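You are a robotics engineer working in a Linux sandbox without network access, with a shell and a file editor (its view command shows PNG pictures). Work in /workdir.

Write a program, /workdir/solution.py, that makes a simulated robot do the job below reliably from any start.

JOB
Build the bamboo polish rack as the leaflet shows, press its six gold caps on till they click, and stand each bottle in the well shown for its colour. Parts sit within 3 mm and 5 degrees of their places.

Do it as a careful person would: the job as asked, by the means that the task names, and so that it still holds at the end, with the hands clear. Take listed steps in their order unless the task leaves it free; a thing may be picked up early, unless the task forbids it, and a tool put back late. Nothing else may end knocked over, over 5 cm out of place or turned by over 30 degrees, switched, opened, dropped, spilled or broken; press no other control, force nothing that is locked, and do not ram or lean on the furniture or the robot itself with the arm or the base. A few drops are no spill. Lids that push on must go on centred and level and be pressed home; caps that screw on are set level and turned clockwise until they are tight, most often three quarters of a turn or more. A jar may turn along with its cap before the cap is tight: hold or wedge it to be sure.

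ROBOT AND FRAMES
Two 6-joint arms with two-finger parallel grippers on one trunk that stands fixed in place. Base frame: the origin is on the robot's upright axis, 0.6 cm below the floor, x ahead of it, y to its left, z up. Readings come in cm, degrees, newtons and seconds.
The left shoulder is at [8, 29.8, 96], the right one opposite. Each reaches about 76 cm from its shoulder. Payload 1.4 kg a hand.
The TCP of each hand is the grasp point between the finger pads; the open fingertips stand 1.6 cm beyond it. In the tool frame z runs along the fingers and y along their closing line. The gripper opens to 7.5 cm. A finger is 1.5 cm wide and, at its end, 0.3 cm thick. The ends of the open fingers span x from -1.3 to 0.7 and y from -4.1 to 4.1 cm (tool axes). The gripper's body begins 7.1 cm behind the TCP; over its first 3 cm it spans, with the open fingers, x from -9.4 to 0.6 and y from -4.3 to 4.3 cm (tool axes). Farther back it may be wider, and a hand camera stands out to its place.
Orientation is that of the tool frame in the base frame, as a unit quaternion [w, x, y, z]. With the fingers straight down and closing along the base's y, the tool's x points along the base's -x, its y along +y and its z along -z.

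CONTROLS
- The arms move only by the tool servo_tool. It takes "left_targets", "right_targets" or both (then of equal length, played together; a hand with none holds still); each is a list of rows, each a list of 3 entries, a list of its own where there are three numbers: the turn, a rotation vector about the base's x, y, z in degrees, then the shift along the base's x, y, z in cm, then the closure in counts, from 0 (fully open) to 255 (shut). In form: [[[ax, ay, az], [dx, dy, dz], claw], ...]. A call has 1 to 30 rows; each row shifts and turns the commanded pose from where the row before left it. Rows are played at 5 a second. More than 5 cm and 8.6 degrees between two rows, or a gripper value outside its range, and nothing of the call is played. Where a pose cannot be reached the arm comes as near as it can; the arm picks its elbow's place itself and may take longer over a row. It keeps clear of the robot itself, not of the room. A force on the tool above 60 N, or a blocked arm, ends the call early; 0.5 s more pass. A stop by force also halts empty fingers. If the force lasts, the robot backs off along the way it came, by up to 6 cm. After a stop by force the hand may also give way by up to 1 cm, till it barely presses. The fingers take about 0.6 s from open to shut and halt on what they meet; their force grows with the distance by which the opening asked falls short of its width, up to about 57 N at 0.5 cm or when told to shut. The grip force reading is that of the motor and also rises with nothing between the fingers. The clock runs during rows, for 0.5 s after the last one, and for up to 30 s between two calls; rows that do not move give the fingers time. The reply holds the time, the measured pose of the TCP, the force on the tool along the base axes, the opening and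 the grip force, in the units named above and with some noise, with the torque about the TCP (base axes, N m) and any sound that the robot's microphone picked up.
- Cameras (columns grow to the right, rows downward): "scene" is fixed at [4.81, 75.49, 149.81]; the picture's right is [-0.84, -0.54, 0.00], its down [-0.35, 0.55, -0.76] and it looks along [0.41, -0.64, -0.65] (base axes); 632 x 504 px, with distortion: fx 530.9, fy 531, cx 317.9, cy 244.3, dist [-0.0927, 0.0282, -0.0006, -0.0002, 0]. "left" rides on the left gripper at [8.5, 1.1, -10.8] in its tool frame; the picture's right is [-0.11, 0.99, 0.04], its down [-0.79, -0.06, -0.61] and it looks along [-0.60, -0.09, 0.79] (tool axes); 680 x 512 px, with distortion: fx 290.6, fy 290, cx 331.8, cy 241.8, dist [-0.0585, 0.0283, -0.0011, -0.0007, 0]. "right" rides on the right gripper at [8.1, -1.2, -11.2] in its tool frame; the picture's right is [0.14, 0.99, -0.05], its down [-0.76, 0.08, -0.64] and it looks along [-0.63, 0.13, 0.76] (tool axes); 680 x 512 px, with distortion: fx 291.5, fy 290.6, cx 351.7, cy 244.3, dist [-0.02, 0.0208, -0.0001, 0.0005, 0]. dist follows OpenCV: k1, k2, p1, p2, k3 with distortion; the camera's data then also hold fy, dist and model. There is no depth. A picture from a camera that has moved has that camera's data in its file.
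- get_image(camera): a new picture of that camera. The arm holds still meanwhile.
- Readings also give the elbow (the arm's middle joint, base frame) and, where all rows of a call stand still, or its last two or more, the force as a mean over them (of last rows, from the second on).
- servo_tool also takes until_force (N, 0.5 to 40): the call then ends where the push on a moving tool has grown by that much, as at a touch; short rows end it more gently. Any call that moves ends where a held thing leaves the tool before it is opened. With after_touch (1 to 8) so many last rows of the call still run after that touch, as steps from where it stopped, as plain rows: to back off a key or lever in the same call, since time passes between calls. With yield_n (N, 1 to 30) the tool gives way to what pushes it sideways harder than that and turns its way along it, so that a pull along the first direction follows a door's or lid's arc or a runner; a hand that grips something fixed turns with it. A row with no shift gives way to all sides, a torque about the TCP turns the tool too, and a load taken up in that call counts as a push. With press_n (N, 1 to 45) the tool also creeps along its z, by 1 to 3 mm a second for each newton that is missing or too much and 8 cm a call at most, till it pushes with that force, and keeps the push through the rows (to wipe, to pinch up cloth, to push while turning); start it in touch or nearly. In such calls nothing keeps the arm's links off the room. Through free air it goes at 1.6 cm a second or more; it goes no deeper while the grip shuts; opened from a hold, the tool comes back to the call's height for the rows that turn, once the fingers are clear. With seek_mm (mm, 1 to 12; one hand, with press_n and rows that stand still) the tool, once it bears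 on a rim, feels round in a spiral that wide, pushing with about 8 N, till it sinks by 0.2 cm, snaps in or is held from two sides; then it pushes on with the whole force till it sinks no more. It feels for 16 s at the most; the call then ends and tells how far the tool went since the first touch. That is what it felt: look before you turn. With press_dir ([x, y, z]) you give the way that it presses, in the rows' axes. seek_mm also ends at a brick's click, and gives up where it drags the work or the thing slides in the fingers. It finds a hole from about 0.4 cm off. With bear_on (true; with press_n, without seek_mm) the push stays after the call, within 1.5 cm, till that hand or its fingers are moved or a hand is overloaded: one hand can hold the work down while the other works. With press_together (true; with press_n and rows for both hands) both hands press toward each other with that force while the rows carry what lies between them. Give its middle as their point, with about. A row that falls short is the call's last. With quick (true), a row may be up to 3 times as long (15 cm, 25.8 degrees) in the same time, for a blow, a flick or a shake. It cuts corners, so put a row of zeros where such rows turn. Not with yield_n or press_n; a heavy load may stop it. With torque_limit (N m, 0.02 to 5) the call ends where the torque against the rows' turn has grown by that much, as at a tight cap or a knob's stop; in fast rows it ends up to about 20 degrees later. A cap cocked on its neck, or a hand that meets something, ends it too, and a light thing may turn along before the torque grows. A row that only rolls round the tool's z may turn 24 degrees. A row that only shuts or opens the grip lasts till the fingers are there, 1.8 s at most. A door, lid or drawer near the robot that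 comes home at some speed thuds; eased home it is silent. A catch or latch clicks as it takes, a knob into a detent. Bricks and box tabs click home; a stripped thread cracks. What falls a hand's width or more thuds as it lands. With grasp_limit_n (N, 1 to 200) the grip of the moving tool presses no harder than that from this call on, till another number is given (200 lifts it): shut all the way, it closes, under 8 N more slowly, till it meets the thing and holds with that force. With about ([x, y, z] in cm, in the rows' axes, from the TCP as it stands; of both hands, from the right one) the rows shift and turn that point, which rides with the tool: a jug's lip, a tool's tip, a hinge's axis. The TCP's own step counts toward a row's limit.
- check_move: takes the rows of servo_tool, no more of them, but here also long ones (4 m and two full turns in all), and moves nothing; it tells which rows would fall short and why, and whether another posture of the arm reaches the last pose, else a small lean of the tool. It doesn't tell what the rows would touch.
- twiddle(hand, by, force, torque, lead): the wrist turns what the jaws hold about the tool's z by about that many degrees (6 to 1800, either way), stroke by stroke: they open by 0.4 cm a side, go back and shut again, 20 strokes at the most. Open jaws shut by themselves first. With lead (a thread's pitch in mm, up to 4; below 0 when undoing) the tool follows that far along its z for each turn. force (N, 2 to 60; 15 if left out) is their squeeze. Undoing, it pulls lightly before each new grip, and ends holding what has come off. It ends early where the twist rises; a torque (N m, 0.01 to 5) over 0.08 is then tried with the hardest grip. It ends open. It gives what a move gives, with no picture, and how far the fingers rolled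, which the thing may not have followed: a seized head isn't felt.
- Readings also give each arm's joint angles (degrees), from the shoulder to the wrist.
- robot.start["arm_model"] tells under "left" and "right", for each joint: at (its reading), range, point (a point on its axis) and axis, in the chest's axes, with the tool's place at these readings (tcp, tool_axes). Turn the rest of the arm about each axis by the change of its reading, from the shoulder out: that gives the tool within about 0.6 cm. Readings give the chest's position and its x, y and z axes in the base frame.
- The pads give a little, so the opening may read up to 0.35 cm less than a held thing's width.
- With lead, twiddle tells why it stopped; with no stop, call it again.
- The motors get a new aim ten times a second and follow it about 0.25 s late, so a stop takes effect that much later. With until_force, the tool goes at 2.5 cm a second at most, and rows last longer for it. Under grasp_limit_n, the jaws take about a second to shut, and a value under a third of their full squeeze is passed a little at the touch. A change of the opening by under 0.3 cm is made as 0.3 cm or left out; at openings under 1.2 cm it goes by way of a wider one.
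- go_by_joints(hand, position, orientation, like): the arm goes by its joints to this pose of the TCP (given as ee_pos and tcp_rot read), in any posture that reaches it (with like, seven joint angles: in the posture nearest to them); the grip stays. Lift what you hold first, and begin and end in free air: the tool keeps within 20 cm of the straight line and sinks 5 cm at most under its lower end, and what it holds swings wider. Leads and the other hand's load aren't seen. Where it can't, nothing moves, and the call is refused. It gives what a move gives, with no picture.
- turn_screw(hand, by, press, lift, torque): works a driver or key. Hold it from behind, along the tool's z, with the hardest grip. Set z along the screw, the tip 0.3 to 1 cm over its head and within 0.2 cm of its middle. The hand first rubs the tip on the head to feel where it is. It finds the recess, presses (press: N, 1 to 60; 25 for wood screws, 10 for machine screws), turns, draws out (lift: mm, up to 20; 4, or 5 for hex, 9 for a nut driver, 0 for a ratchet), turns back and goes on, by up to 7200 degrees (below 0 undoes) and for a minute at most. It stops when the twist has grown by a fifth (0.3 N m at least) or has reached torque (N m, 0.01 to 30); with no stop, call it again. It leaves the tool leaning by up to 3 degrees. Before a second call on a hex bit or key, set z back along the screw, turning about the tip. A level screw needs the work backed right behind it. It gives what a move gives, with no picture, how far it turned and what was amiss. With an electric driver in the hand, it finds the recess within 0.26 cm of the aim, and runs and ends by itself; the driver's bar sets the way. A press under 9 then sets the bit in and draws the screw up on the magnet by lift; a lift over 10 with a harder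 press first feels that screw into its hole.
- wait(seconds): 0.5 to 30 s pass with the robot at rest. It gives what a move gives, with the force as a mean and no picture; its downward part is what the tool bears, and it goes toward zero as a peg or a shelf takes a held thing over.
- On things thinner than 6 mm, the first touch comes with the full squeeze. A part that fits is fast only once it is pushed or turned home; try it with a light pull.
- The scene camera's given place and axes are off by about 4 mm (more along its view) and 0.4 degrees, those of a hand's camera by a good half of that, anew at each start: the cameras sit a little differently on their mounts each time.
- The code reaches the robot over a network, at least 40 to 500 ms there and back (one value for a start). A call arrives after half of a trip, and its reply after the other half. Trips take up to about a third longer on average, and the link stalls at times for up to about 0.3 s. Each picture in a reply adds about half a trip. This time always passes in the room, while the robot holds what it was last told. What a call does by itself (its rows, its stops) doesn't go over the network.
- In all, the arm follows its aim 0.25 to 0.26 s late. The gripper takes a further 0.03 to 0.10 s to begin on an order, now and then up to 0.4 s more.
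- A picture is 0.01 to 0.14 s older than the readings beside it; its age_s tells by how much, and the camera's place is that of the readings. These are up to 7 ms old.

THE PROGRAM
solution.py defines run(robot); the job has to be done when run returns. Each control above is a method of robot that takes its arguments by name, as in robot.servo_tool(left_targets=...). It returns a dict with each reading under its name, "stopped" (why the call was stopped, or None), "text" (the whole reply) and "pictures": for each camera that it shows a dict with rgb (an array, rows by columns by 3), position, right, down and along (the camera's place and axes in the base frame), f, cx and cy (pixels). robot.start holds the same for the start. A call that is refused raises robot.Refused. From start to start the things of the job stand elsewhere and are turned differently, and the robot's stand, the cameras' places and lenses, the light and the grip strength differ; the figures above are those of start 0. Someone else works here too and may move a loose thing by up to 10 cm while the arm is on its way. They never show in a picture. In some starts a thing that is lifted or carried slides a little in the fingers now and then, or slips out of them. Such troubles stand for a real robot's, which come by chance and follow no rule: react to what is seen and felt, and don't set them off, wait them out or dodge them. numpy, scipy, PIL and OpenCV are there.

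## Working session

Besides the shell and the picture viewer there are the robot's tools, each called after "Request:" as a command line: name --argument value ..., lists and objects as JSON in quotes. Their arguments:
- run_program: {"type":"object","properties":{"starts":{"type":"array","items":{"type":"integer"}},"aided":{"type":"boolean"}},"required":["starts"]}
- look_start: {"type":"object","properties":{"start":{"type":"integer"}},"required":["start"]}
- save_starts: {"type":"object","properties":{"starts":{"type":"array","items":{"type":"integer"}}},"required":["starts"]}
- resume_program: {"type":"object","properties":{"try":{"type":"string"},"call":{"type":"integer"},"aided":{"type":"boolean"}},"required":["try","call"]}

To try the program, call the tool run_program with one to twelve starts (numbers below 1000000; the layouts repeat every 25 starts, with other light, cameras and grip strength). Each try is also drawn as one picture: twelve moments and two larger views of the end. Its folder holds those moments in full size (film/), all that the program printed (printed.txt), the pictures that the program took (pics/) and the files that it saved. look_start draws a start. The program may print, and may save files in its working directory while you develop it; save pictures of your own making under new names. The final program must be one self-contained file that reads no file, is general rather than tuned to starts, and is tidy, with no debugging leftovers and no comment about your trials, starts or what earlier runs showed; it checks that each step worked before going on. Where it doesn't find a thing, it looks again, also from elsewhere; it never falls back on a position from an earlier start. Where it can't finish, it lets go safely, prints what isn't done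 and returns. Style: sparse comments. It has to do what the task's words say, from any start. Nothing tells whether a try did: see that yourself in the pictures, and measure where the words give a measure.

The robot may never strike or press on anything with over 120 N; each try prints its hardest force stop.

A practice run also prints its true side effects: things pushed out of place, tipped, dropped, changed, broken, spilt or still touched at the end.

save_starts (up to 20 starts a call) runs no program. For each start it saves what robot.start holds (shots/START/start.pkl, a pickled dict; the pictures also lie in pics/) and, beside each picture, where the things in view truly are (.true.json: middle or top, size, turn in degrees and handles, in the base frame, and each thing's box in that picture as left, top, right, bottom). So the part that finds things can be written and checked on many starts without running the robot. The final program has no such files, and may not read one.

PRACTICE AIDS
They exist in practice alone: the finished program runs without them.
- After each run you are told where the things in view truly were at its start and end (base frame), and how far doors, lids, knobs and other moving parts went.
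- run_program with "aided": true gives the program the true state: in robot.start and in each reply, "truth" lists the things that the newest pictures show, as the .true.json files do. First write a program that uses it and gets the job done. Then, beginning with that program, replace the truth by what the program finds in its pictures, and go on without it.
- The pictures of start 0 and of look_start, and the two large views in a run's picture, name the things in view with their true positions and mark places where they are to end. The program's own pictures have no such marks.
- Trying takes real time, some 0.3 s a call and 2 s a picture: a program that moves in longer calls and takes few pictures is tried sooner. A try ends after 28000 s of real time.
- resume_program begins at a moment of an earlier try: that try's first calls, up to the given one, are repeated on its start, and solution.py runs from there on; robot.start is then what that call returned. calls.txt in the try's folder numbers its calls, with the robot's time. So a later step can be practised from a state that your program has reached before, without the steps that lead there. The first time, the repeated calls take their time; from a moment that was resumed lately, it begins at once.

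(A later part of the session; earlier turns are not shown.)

Request:
run_program --starts '[175,176,177,179,181,183,184,185,186,187]'

```text
start 175: the program ran to its end; ended at 898 s after 615 calls; force stops 0; side effects: none; picture: runs/068_start175/film.png
truly, at the start (base frame, cm): rack base middle [52.5, 11.2, 76.0], turned -95.0 degrees; stepped side middle [55.8, 33.6, 80.4], turned 172.0 degrees; stepped side middle [60.8, 32.9, 80.4], turned 172.0 degrees; bamboo shelf middle [39.2, -20.6, 75.7], turned -85.0 degrees; gel polish bottle middle [30.8, 42.7, 78.5], turned -165.0 degrees; gel polish bottle middle [50.8, 44.0, 78.5], turned -157.0 degrees; gel polish bottle middle [38.9, 40.6, 78.5], turned 64.0 degrees; bamboo shelf middle [48.3, -20.8, 75.7], turned -79.0 degrees; gel polish bottle middle [44.3, 26.9, 78.5], turned 14.0 degrees; gel polish bottle middle [38.1, 16.7, 78.5], turned -96.0 degrees; gel polish bottle middle [30.0, 16.4, 78.5], turned -70.0 degrees; bamboo shelf middle [57.1, -18.7, 75.7], turned -88.0 degrees; gel polish bottle middle [33.3, 33.1, 78.5], turned 95.0 degrees; gel polish bottle middle [31.8, 26.7, 78.5], turned -74.0 degrees; gel polish bottle middle [33.7, 13.2, 78.5], turned -72.0 degrees; locking cap middle [63.9, -13.0, 75.9], turned -94.0 degrees
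truly, at the end (base frame, cm): rack base middle [42.9, 14.3, 76.0], turned -105.0 degrees; stepped side middle [40.5, 5.6, 80.6], turned -105.0 degrees; stepped side middle [45.3, 23.0, 80.6], turned -105.0 degrees; bamboo shelf middle [38.2, 15.6, 79.1], turned -106.0 degrees; gel polish bottle middle [39.6, 20.2, 82.3], turned 158.0 degrees; gel polish bottle middle [38.3, 15.5, 82.3], turned 159.0 degrees; gel polish bottle middle [37.0, 10.9, 82.3], turned 28.0 degrees; bamboo shelf middle [42.8, 14.3, 81.6], turned -106.0 degrees; gel polish bottle middle [44.2, 18.9, 84.8], turned 0.0 degrees; gel polish bottle middle [42.9, 14.3, 84.8], turned -88.0 degrees; gel polish bottle middle [41.6, 9.6, 84.8], turned -67.0 degrees; bamboo shelf middle [47.5, 13.0, 84.1], turned -105.0 degrees; gel polish bottle middle [48.8, 17.6, 87.3], turned 69.0 degrees; gel polish bottle middle [47.5, 13.0, 87.3], turned -84.0 degrees; gel polish bottle middle [46.2, 8.4, 87.3], turned -74.0 degrees; locking cap middle [45.3, 23.0, 82.9], turned -46.0 degrees
pending 0 silent 0

start 176: the program ran to its end; ended at 824 s after 535 calls; force stops 0; side effects: none; picture: runs/068_start176/film.png
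truly, at the start (base frame, cm): rack base middle [45.7, 0.7, 74.6], turned -83.0 degrees; stepped side middle [49.4, 28.2, 79.1], turned -164.0 degrees; stepped side middle [54.2, 29.6, 79.1], turned -164.0 degrees; bamboo shelf middle [32.1, -25.7, 74.4], turned -81.0 degrees; gel polish bottle middle [30.4, 34.5, 77.2], turned 55.0 degrees; gel polish bottle middle [30.4, 14.8, 77.2], turned 177.0 degrees; gel polish bottle middle [23.0, 19.4, 77.2], turned -110.0 degrees; bamboo shelf middle [41.5, -24.8, 74.4], turned -80.0 degrees; gel polish bottle middle [35.1, 30.7, 77.2], turned -147.0 degrees; gel polish bottle middle [37.9, 23.0, 77.2], turned 145.0 degrees; gel polish bottle middle [25.7, 40.5, 77.2], turned 89.0 degrees; bamboo shelf middle [48.4, -23.8, 74.4], turned -79.0 degrees; gel polish bottle middle [25.0, 24.2, 77.2], turned 151.0 degrees; gel polish bottle middle [32.6, 24.2, 77.2], turned 56.0 degrees; gel polish bottle middle [22.5, 10.4, 77.2], turned -122.0 degrees; locking cap middle [59.9, -35.9, 74.6], turned -13.0 degrees
truly, at the end (base frame, cm): rack base middle [42.0, 0.9, 74.6], turned -89.0 degrees; stepped side middle [42.2, -8.1, 79.3], turned -89.0 degrees; stepped side middle [41.9, 10.0, 79.3], turned -89.0 degrees; bamboo shelf middle [37.1, 0.9, 77.8], turned 91.0 degrees; gel polish bottle middle [37.1, 5.7, 80.9], turned -48.0 degrees; gel polish bottle middle [37.2, 0.8, 80.9], turned 129.0 degrees; gel polish bottle middle [37.2, -4.0, 80.9], turned 175.0 degrees; bamboo shelf middle [42.0, 1.0, 80.3], turned 91.0 degrees; gel polish bottle middle [41.9, 5.7, 83.4], turned 139.0 degrees; gel polish bottle middle [42.0, 0.9, 83.4], turned 73.0 degrees; gel polish bottle middle [42.0, -3.8, 83.4], turned -47.0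 degrees; bamboo shelf middle [46.8, 1.0, 82.8], turned 91.0 degrees; gel polish bottle middle [46.7, 5.9, 86.0], turned -149.0 degrees; gel polish bottle middle [46.8, 1.0, 86.0], turned 55.0 degrees; gel polish bottle middle [46.9, -3.8, 86.0], turned -92.0 degrees; locking cap middle [37.1, 10.0, 79.1], turned 32.0 degrees
Trying again: a pose is out of the left arm's reach.
pending 0 silent 0

start 177: the program ran to its end; ended at 913 s after 570 calls; force stops 0; side effects: none; picture: runs/068_start177/film.png
truly, at the start (base frame, cm): rack base middle [46.5, -9.7, 75.8], turned -71.0 degrees; stepped side middle [49.4, 19.6, 80.1], turned 152.0 degrees; stepped side middle [53.7, 17.4, 80.1], turned 152.0 degrees; bamboo shelf middle [32.1, -35.0, 75.6], turned -95.0 degrees; gel polish bottle middle [40.5, 20.5, 78.3], turned 133.0 degrees; gel polish bottle middle [41.8, 37.5, 78.3], turned -129.0 degrees; gel polish bottle middle [31.2, 20.0, 78.3], turned 59.0 degrees; bamboo shelf middle [41.0, -36.3, 75.6], turned -84.0 degrees; gel polish bottle middle [45.2, 22.9, 78.3], turned -33.0 degrees; gel polish bottle middle [29.0, 28.2, 78.3], turned -97.0 degrees; gel polish bottle middle [29.9, 5.7, 78.3], turned 138.0 degrees; bamboo shelf middle [49.9, -34.9, 75.6], turned -98.0 degrees; gel polish bottle middle [32.4, 11.2, 78.3], turned -143.0 degrees; gel polish bottle middle [45.6, 32.2, 78.3], turned 1.0 degrees; gel polish bottle middle [28.4, 14.8, 78.3], turned 31.0 degrees; locking cap middle [68.9, -38.7, 75.8], turned 115.0 degrees
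truly, at the end (base frame, cm): rack base middle [40.3, -7.0, 75.8], turned -79.0 degrees; stepped side middle [41.9, -15.7, 80.3], turned -79.0 degrees; stepped side middle [38.5, 1.6, 80.3], turned -79.0 degrees; bamboo shelf middle [35.6, -8.0, 78.9], turned 101.0 degrees; gel polish bottle middle [34.7, -3.4, 81.9], turned 82.0 degrees; gel polish bottle middle [35.5, -8.0, 81.9], turned 154.0 degrees; gel polish bottle middle [36.5, -12.6, 81.9], turned 27.0 degrees; bamboo shelf middle [40.1, -7.0, 81.3], turned 101.0 degrees; gel polish bottle middle [39.2, -2.5, 84.4], turned -94.0 degrees; gel polish bottle middle [40.2, -7.0, 84.4], turned -97.0 degrees; gel polish bottle middle [41.1, -11.6, 84.4], turned 103.0 degrees; bamboo shelf middle [44.7, -6.1, 83.7], turned -79.0 degrees; gel polish bottle middle [43.8, -1.6, 86.8], turned -172.0 degrees; gel polish bottle middle [44.7, -6.2, 86.8], turned -50.0 degrees; gel polish bottle middle [45.7, -10.7, 86.8], turned -16.0 degrees; locking cap middle [33.9, 0.7, 80.2], turned -176.0 degrees
pending 0 silent 0

start 179: the program ran to its end; ended at 971 s after 597 calls; force stops 0; side effects: none; picture: runs/068_start179/film.png
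truly, at the start (base frame, cm): rack base middle [50.5, -3.1, 76.2], turned -78.0 degrees; stepped side middle [53.5, 24.1, 80.6], turned 160.0 degrees; stepped side middle [58.1, 22.4, 80.6], turned 160.0 degrees; bamboo shelf middle [35.3, -37.6, 75.9], turned -74.0 degrees; gel polish bottle middle [31.8, 27.0, 78.7], turned -92.0 degrees; gel polish bottle middle [36.6, 23.4, 78.7], turned 134.0 degrees; gel polish bottle middle [37.5, 8.6, 78.7], turned -114.0 degrees; bamboo shelf middle [43.4, -32.5, 75.9], turned -83.0 degrees; gel polish bottle middle [29.0, 11.5, 78.7], turned -86.0 degrees; gel polish bottle middle [38.2, 14.6, 78.7], turned 40.0 degrees; gel polish bottle middle [46.4, 39.4, 78.7], turned 125.0 degrees; bamboo shelf middle [51.0, -31.6, 75.9], turned -88.0 degrees; gel polish bottle middle [36.6, 31.0, 78.7], turned 84.0 degrees; gel polish bottle middle [30.3, -2.0, 78.7], turned 71.0 degrees; gel polish bottle middle [37.2, 38.6, 78.7], turned 161.0 degrees; locking cap middle [61.6, -37.7, 76.1], turned -120.0 degrees
truly, at the end (base frame, cm): rack base middle [39.9, -6.3, 76.2], turned -78.0 degrees; stepped side middle [41.6, -15.1, 80.7], turned -78.0 degrees; stepped side middle [38.0, 2.4, 80.7], turned -78.0 degrees; bamboo shelf middle [35.1, -7.3, 79.3], turned 102.0 degrees; gel polish bottle middle [34.1, -2.7, 82.4], turned -155.0 degrees; gel polish bottle middle [35.1, -7.4, 82.4], turned 66.0 degrees; gel polish bottle middle [36.1, -11.9, 82.4], turned -145.0 degrees; bamboo shelf middle [39.8, -6.4, 81.7], turned 102.0 degrees; gel polish bottle middle [38.8, -1.8, 84.8], turned -116.0 degrees; gel polish bottle middle [39.8, -6.3, 84.8], turned 24.0 degrees; gel polish bottle middle [40.8, -11.1, 84.8], turned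 53.0 degrees; bamboo shelf middle [44.4, -5.4, 84.2], turned 102.0 degrees; gel polish bottle middle [43.4, -0.8, 87.3], turned 19.0 degrees; gel polish bottle middle [44.4, -5.5, 87.3], turned 83.0 degrees; gel polish bottle middle [45.4, -10.1, 87.3], turned 72.0 degrees; locking cap middle [46.3, -14.1, 85.5], turned -82.0 degrees
pending 0 silent 0

start 181: the program ran to its end; ended at 949 s after 547 calls; force stops 0; side effects: none; picture: runs/068_start181/film.png
truly, at the start (base frame, cm): rack base middle [50.6, 2.0, 75.7], turned -93.0 degrees; stepped side middle [57.3, 27.4, 80.1], turned 179.0 degrees; stepped side middle [62.3, 27.4, 80.1], turned 179.0 degrees; bamboo shelf middle [31.2, -24.6, 75.5], turned -96.0 degrees; gel polish bottle middle [31.2, -5.4, 78.2], turned -44.0 degrees; gel polish bottle middle [39.7, 20.3, 78.2], turned 168.0 degrees; gel polish bottle middle [36.4, 24.3, 78.2], turned -163.0 degrees; bamboo shelf middle [39.5, -28.7, 75.5], turned -99.0 degrees; gel polish bottle middle [34.3, 29.3, 78.2], turned -169.0 degrees; gel polish bottle middle [32.8, 17.2, 78.2], turned 104.0 degrees; gel polish bottle middle [46.0, 27.4, 78.2], turned 86.0 degrees; bamboo shelf middle [47.5, -28.4, 75.5], turned -90.0 degrees; gel polish bottle middle [44.3, 35.8, 78.2], turned 100.0 degrees; gel polish bottle middle [39.9, 29.2, 78.2], turned 142.0 degrees; gel polish bottle middle [52.4, 47.1, 78.2], turned 102.0 degrees; locking cap middle [63.0, -25.6, 75.7], turned 77.0 degrees
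truly, at the end (base frame, cm): rack base middle [41.0, 1.9, 75.7], turned -93.0 degrees; stepped side middle [40.4, -7.0, 80.3], turned -93.0 degrees; stepped side middle [41.4, 10.8, 80.3], turned -93.0 degrees; bamboo shelf middle [36.1, 2.2, 78.8], turned -93.0 degrees; gel polish bottle middle [36.4, 7.0, 82.0], turned -25.0 degrees; gel polish bottle middle [36.1, 2.1, 82.0], turned 107.0 degrees; gel polish bottle middle [35.9, -2.5, 82.0], turned 132.0 degrees; bamboo shelf middle [40.9, 1.9, 81.3], turned -93.0 degrees; gel polish bottle middle [41.1, 6.6, 84.4], turned 110.0 degrees; gel polish bottle middle [40.8, 1.9, 84.4], turned 56.0 degrees; gel polish bottle middle [40.6, -2.9, 84.4], turned 8.0 degrees; bamboo shelf middle [45.6, 1.6, 83.8], turned 87.0 degrees; gel polish bottle middle [45.9, 6.4, 86.9], turned 51.0 degrees; gel polish bottle middle [45.7, 1.6, 86.9], turned 96.0 degrees; gel polish bottle middle [45.3, -3.2, 86.9], turned 23.0 degrees; locking cap middle [41.4, 10.8, 82.6], turned 102.0 degrees
pending 0 silent 0

start 183: the program ran to its end; ended at 857 s after 517 calls; force stops 0; side effects: none; picture: runs/068_start183/film.png
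truly, at the start (base frame, cm): rack base middle [44.3, 8.3, 75.5], turned -97.0 degrees; stepped side middle [48.1, 35.8, 79.9], turned -168.0 degrees; stepped side middle [53.0, 36.9, 79.9], turned -168.0 degrees; bamboo shelf middle [31.1, -15.8, 75.2], turned -78.0 degrees; gel polish bottle middle [31.6, 35.3, 78.0], turned -7.0 degrees; gel polish bottle middle [25.8, 34.9, 78.0], turned -13.0 degrees; gel polish bottle middle [40.4, 43.6, 78.0], turned -134.0 degrees; bamboo shelf middle [39.3, -22.1, 75.2], turned -83.0 degrees; gel polish bottle middle [36.3, 46.4, 78.0], turned -84.0 degrees; gel polish bottle middle [36.1, 32.9, 78.0], turned -30.0 degrees; gel polish bottle middle [24.5, 44.1, 78.0], turned 120.0 degrees; bamboo shelf middle [48.4, -17.5, 75.2], turned -75.0 degrees; gel polish bottle middle [39.7, 51.4, 78.0], turned 164.0 degrees; gel polish bottle middle [22.8, 51.0, 78.0], turned 141.0 degrees; gel polish bottle middle [32.9, 24.3, 78.0], turned 102.0 degrees; locking cap middle [57.6, -25.8, 75.4], turned 168.0 degrees
truly, at the end (base frame, cm): rack base middle [38.4, 7.5, 75.5], turned -97.0 degrees; stepped side middle [37.3, -1.4, 80.1], turned -97.0 degrees; stepped side middle [39.5, 16.5, 80.1], turned -97.0 degrees; bamboo shelf middle [33.6, 8.2, 78.6], turned -97.0 degrees; gel polish bottle middle [34.2, 12.9, 81.7], turned -29.0 degrees; gel polish bottle middle [33.6, 8.1, 81.7], turned -119.0 degrees; gel polish bottle middle [33.1, 3.4, 81.7], turned 128.0 degrees; bamboo shelf middle [38.4, 7.6, 81.0], turned -97.0 degrees; gel polish bottle middle [39.0, 12.3, 84.2], turned -105.0 degrees; gel polish bottle middle [38.4, 7.5, 84.2], turned -29.0 degrees; gel polish bottle middle [37.8, 2.8, 84.2], turned 100.0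 degrees; bamboo shelf middle [43.1, 7.0, 83.5], turned -97.0 degrees; gel polish bottle middle [43.7, 11.7, 86.7], turned 99.0 degrees; gel polish bottle middle [43.1, 6.9, 86.7], turned 159.0 degrees; gel polish bottle middle [42.5, 2.2, 86.7], turned 64.0 degrees; locking cap middle [39.5, 16.5, 82.4], turned -161.0 degrees
Trying again: a part isn't where it was.
pending 0 silent 0

start 184: the program ran to its end; ended at 800 s after 529 calls; force stops 0; side effects: none; picture: runs/068_start184/film.png
truly, at the start (base frame, cm): rack base middle [43.7, -11.4, 74.5], turned -96.0 degrees; stepped side middle [49.4, 13.9, 79.1], turned 171.0 degrees; stepped side middle [54.5, 13.1, 79.1], turned 171.0 degrees; bamboo shelf middle [27.7, -35.4, 74.3], turned -90.0 degrees; gel polish bottle middle [29.0, 30.6, 77.1], turned 66.0 degrees; gel polish bottle middle [41.6, 21.4, 77.1], turned 93.0 degrees; gel polish bottle middle [28.7, 25.5, 77.1], turned 36.0 degrees; bamboo shelf middle [35.4, -37.7, 74.3], turned -95.0 degrees; gel polish bottle middle [31.7, 16.9, 77.1], turned -120.0 degrees; gel polish bottle middle [26.4, 15.6, 77.1], turned 180.0 degrees; gel polish bottle middle [30.4, 12.0, 77.1], turned -93.0 degrees; bamboo shelf middle [43.6, -38.2, 74.3], turned -105.0 degrees; gel polish bottle middle [46.2, 32.8, 77.1], turned 41.0 degrees; gel polish bottle middle [34.1, 26.6, 77.1], turned -110.0 degrees; gel polish bottle middle [27.9, 4.5, 77.1], turned 108.0 degrees; locking cap middle [57.0, -34.2, 74.4], turned 33.0 degrees
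truly, at the end (base frame, cm): rack base middle [39.5, -11.4, 74.5], turned -81.0 degrees; stepped side middle [40.9, -20.7, 79.3], turned -81.0 degrees; stepped side middle [38.0, -2.2, 79.3], turned -81.0 degrees; bamboo shelf middle [34.5, -12.2, 77.7], turned 99.0 degrees; gel polish bottle middle [33.7, -7.3, 81.0], turned -27.0 degrees; gel polish bottle middle [34.5, -12.2, 81.0], turned 40.0 degrees; gel polish bottle middle [35.3, -17.2, 81.0], turned 49.0 degrees; bamboo shelf middle [39.4, -11.5, 80.3], turned 99.0 degrees; gel polish bottle middle [38.7, -6.6, 83.6], turned -163.0 degrees; gel polish bottle middle [39.4, -11.4, 83.6], turned 115.0 degrees; gel polish bottle middle [40.2, -16.4, 83.6], turned -146.0 degrees; bamboo shelf middle [44.3, -10.7, 82.9], turned -81.0 degrees; gel polish bottle middle [43.5, -5.8, 86.2], turned -27.0 degrees; gel polish bottle middle [44.3, -10.7, 86.2], turned 150.0 degrees; gel polish bottle middle [45.1, -15.6, 86.2], turned 80.0 degrees; locking cap middle [33.1, -3.0, 79.1], turned 93.0 degrees
pending 0 silent 0

start 185: the program ran to its end; ended at 935 s after 561 calls; force stops 0; side effects: none; picture: runs/068_start185/film.png
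truly, at the start (base frame, cm): rack base middle [39.8, -3.5, 75.0], turned -100.0 degrees; stepped side middle [44.3, 24.0, 79.4], turned 169.0 degrees; stepped side middle [49.1, 23.1, 79.4], turned 169.0 degrees; bamboo shelf middle [24.2, -31.9, 74.8], turned -90.0 degrees; gel polish bottle middle [29.6, 34.2, 77.5], turned -10.0 degrees; gel polish bottle middle [21.5, 30.4, 77.5], turned 23.0 degrees; gel polish bottle middle [29.3, 39.3, 77.5], turned -132.0 degrees; bamboo shelf middle [31.3, -31.5, 74.8], turned -86.0 degrees; gel polish bottle middle [43.3, 38.1, 77.5], turned -38.0 degrees; gel polish bottle middle [36.5, 39.9, 77.5], turned -50.0 degrees; gel polish bottle middle [24.9, 11.6, 77.5], turned 15.0 degrees; bamboo shelf middle [39.1, -32.5, 74.8], turned -78.0 degrees; gel polish bottle middle [21.3, 19.5, 77.5], turned 19.0 degrees; gel polish bottle middle [24.0, 24.6, 77.5], turned 85.0 degrees; gel polish bottle middle [32.2, 15.4, 77.5], turned -63.0 degrees; locking cap middle [51.5, -21.4, 74.9], turned 32.0 degrees
truly, at the end (base frame, cm): rack base middle [39.8, -2.2, 75.0], turned -93.0 degrees; stepped side middle [39.3, -11.1, 79.6], turned -93.0 degrees; stepped side middle [40.2, 6.7, 79.6], turned -93.0 degrees; bamboo shelf middle [35.0, -2.0, 78.1], turned 87.0 degrees; gel polish bottle middle [35.2, 2.7, 81.2], turned -100.0 degrees; gel polish bottle middle [35.0, -2.0, 81.2], turned -41.0 degrees; gel polish bottle middle [34.8, -6.8, 81.2], turned 122.0 degrees; bamboo shelf middle [39.7, -2.2, 80.6], turned 87.0 degrees; gel polish bottle middle [39.9, 2.5, 83.7], turned -126.0 degrees; gel polish bottle middle [39.7, -2.2, 83.7], turned -146.0 degrees; gel polish bottle middle [39.5, -7.0, 83.7], turned -3.0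 degrees; bamboo shelf middle [44.4, -2.4, 83.0], turned 87.0 degrees; gel polish bottle middle [44.7, 2.3, 86.1], turned -14.0 degrees; gel polish bottle middle [44.4, -2.5, 86.1], turned 167.0 degrees; gel polish bottle middle [44.2, -7.2, 86.1], turned -62.0 degrees; locking cap middle [40.2, 6.7, 81.9], turned 12.0 degrees
Trying again: a part isn't where it was.
pending 0 silent 0

start 186: the program ran to its end; ended at 818 s after 507 calls; force stops 0; side effects: none; picture: runs/068_start186/film.png
truly, at the start (base frame, cm): rack base middle [43.0, -4.8, 74.5], turned -97.0 degrees; stepped side middle [50.6, 19.2, 78.8], turned 179.0 degrees; stepped side middle [55.4, 19.1, 78.8], turned 179.0 degrees; bamboo shelf middle [27.3, -36.1, 74.3], turned -85.0 degrees; gel polish bottle middle [23.4, 26.7, 77.0], turned 106.0 degrees; gel polish bottle middle [35.9, 39.2, 77.0], turned -171.0 degrees; gel polish bottle middle [27.6, 11.2, 77.0], turned -83.0 degrees; bamboo shelf middle [36.2, -34.6, 74.3], turned -93.0 degrees; gel polish bottle middle [25.3, 6.9, 77.0], turned -54.0 degrees; gel polish bottle middle [22.6, 35.4, 77.0], turned -55.0 degrees; gel polish bottle middle [35.5, 21.4, 77.0], turned 177.0 degrees; bamboo shelf middle [47.5, -31.6, 74.3], turned -81.0 degrees; gel polish bottle middle [48.1, 30.5, 77.0], turned -135.0 degrees; gel polish bottle middle [30.9, 31.7, 77.0], turned -177.0 degrees; gel polish bottle middle [32.0, 11.1, 77.0], turned -114.0 degrees; locking cap middle [58.5, -50.4, 74.5], turned 158.0 degrees
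truly, at the end (base frame, cm): rack base middle [40.0, -2.8, 74.5], turned -89.0 degrees; stepped side middle [40.1, -11.6, 79.0], turned -89.0 degrees; stepped side middle [39.9, 5.9, 79.0], turned -89.0 degrees; bamboo shelf middle [35.3, -2.9, 77.6], turned 91.0 degrees; gel polish bottle middle [35.3, 1.8, 80.6], turned 80.0 degrees; gel polish bottle middle [35.3, -2.9, 80.6], turned 89.0 degrees; gel polish bottle middle [35.3, -7.6, 80.6], turned -93.0 degrees; bamboo shelf middle [39.9, -2.8, 80.0], turned 91.0 degrees; gel polish bottle middle [39.9, 1.8, 83.1], turned -23.0 degrees; gel polish bottle middle [39.9, -2.9, 83.1], turned -158.0 degrees; gel polish bottle middle [40.0, -7.5, 83.1], turned 134.0 degrees; bamboo shelf middle [44.6, -2.8, 82.4], turned 91.0 degrees; gel polish bottle middle [44.5, 1.8, 85.5], turned 179.0 degrees; gel polish bottle middle [44.6, -2.9, 85.5], turned 50.0 degrees; gel polish bottle middle [44.6, -7.4, 85.5], turned -127.0 degrees; locking cap middle [35.2, 5.8, 78.9], turned -126.0 degrees
Trying again: a part isn't where it was.
pending 0 silent 0

start 187: the program ran to its end; ended at 829 s after 499 calls; force stops 0; side effects: none; picture: runs/068_start187/film.png
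truly, at the start (base frame, cm): rack base middle [41.8, 1.4, 74.9], turned -81.0 degrees; stepped side middle [48.5, 25.8, 79.4], turned -176.0 degrees; stepped side middle [53.5, 26.1, 79.4], turned -176.0 degrees; bamboo shelf middle [28.7, -27.3, 74.7], turned -78.0 degrees; gel polish bottle middle [34.7, 22.7, 77.5], turned -149.0 degrees; gel polish bottle middle [26.8, 34.7, 77.5], turned -56.0 degrees; gel polish bottle middle [31.2, 29.0, 77.5], turned 161.0 degrees; bamboo shelf middle [38.0, -27.6, 74.7], turned -86.0 degrees; gel polish bottle middle [22.9, 19.2, 77.5], turned -17.0 degrees; gel polish bottle middle [22.2, 11.8, 77.5], turned 173.0 degrees; gel polish bottle middle [42.5, 43.1, 77.5], turned 169.0 degrees; bamboo shelf middle [45.9, -22.8, 74.7], turned -95.0 degrees; gel polish bottle middle [29.4, 13.7, 77.5], turned -130.0 degrees; gel polish bottle middle [26.4, 22.1, 77.5], turned -167.0 degrees; gel polish bottle middle [23.4, 28.4, 77.5], turned 95.0 degrees; locking cap middle [51.9, -13.3, 74.8], turned 107.0 degrees
truly, at the end (base frame, cm): rack base middle [38.7, -0.2, 74.9], turned -81.0 degrees; stepped side middle [40.1, -9.2, 79.6], turned -80.0 degrees; stepped side middle [37.2, 8.7, 79.6], turned -81.0 degrees; bamboo shelf middle [33.8, -1.0, 78.1], turned 99.0 degrees; gel polish bottle middle [33.0, 3.7, 81.2], turned 160.0 degrees; gel polish bottle middle [33.9, -1.1, 81.2], turned -151.0 degrees; gel polish bottle middle [34.6, -5.8, 81.2], turned 106.0 degrees; bamboo shelf middle [38.6, -0.2, 80.6], turned 99.0 degrees; gel polish bottle middle [37.8, 4.5, 83.8], turned -85.0 degrees; gel polish bottle middle [38.5, -0.3, 83.8], turned 80.0 degrees; gel polish bottle middle [39.4, -5.0, 83.8], turned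 88.0 degrees; bamboo shelf middle [43.3, 0.6, 83.1], turned -81.0 degrees; gel polish bottle middle [42.5, 5.3, 86.3], turned -140.0 degrees; gel polish bottle middle [43.3, 0.5, 86.3], turned -159.0 degrees; gel polish bottle middle [44.1, -4.2, 86.3], turned 162.0 degrees; locking cap middle [44.9, -8.4, 84.4], turned 127.0 degrees
pending 0 silent 0
```

```bash
cd /workdir; grep -n -B8 -A8 "TROUBLE a pose" runs/068_start176/out.txt | cut -c1-160; cat cc.py; python3 cc.py $(ls runs | grep ^068)
```

```text
36-[86] base move [41.86  1.09] -89.1 [] [] 0.88
37-[86] CARRY side 4 [1] left tilt 30 [0.   2.22 3.56] 0.76 0.99 True
38-[88]   before grip 0.9 0.02
39-[89]   trim [ 0.02  0.16 -0.04]
40-[90]   trim [0.08 0.07 0.08]
41-[91]   grip 1.09 1.16 50.2
42-[93]   retrack False ['side'] 0.89 0.9
43-[93]   fit side4:0.78
44:[93] TROUBLE a pose is out of the left arm's reach
45-[97]   fit side4:0.90
46-[98]   at [-0.29 -0.11  0.27] [-0.03 -0.01  0.11] F [1.0, -0.1, 2.1] asked (0, 0, 0) (0, 0, 0) (0, 0, -1) [0. 0. 0.]
47-[107] refound scores [np.float64(1.3297440870613142)]
48-[107] refound side 4 [43.89 39.96  4.79] [43.92 39.95 -0.06] 0.29 []
49-[107] CARRY side 4 [1] left tilt 30 [0.   2.22 3.56] 0.17 0.98 True
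50-[109]   before grip 1.0 0.01
51-[110]   trim [-0.09 -0.14 -0.06]
52-[111]   trim [-0.01 -0.03 -0.05]
# leaflet plan (raw pixels) beside the last hand picture of the rack; works without dev files
from lib import *
def pics(run): return sorted(glob.glob(f'runs/{run}/pics/*.png'),key=lambda f:int(os.path.basename(f).split('_')[0]))
def plan_crop(files):
    best=(0,None)
    for f in files:
        if 'scene' in f: continue
        im=cv2.imread(f)[::-1,::-1].copy(); L=np.log(im+4.); d=L[...,2]-L[...,0]; m=(d>np.median(d)+0.35).astype(np.uint8)
        for c in cv2.findContours(cv2.morphologyEx(m,cv2.MORPH_CLOSE,np.ones((3,3))),cv2.RETR_LIST,cv2.CHAIN_APPROX_NONE)[0]:
            a=cv2.contourArea(c)
            if not 700<a<15000: continue
            h=cv2.convexHull(c); q=cv2.approxPolyDP(h,.04*cv2.arcLength(h,True),True)[:,0].astype(np.float32)
            if len(q)!=4 or not .9<a/cv2.contourArea(q)<1.15: continue
            if cv2.contourArea(q,True)<0: q=q[::-1]
            q=np.roll(q,-np.argmin(q.sum(1)),0)
            if abs(np.arctan2(*(q[1]-q[0])[::-1]))>.5: continue
            flat=cv2.warpPerspective(im,cv2.getPerspectiveTransform(q.copy(),np.float32([(0,0),(236,0),(236,180),(0,180)])),(237,181))
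            y,x=np.mgrid[-24:25,-24:25]; r=np.hypot(x,y); rim,wood=abs(r-15.5)<2,(abs(r-22)<2)&(abs(y)<18)
            C=cv2.filter2D(np.log(flat[...,2]+4.),-1,wood/wood.sum()-rim/rim.sum())
            s=min(C[i-6:i+7,j-6:j+7].max() for i in (37,90,143) for j in (66,118,170))*a**.5
            if s>best[0]: best=(s,flat)
    return cv2.resize(best[1][:,30:207],(150,190))
tiles=[]
for run in sys.argv[1:]:
    F=pics(run); last=cv2.imread(F[-1])
    t=np.hstack([plan_crop(F[:130]),cv2.resize(last[0:290,170:520][::-1,::-1],(228,190),interpolation=cv2.INTER_AREA)])
    cv2.putText(t,run.split('start')[1],(152,14),0,.5,(0,0,255),2); tiles.append(cv2.copyMakeBorder(t,2,2,4,4,0))
while len(tiles)%3: tiles.append(0*tiles[0])
cv2.imwrite('v/m.png',np.vstack([np.hstack(tiles[i:i+3]) for i in range(0,len(tiles),3)]))
```

View /workdir/v/m.png

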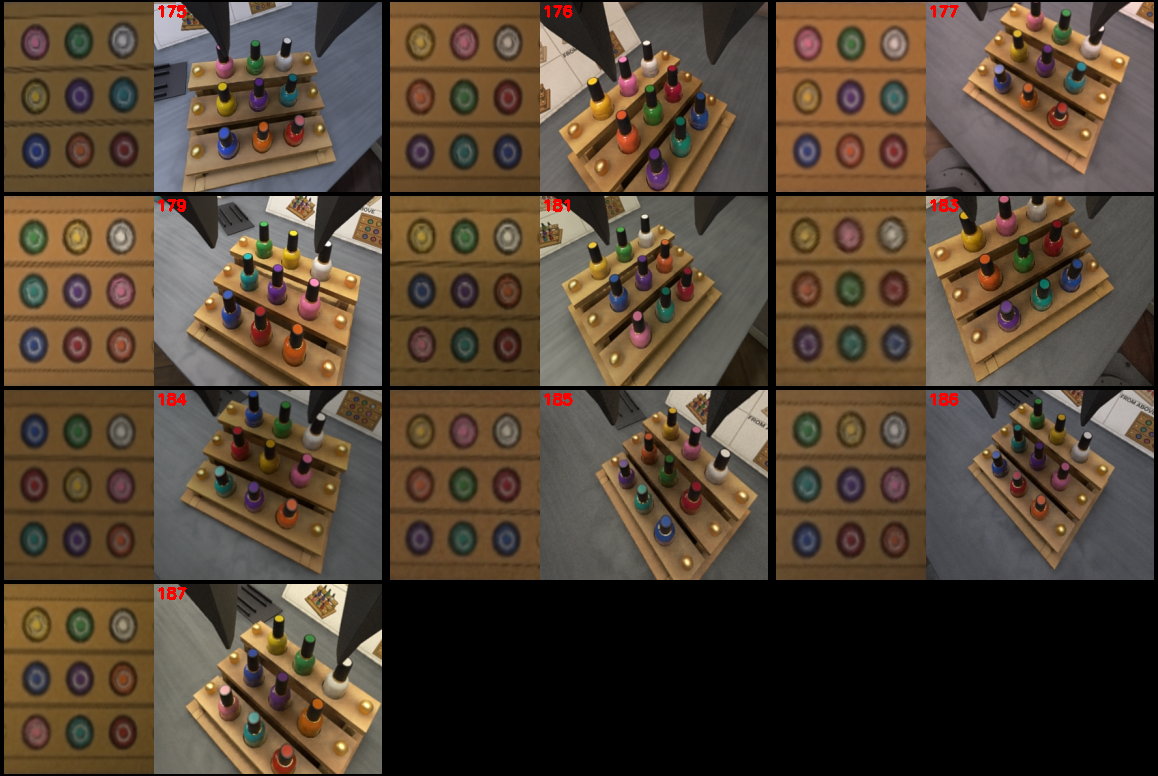

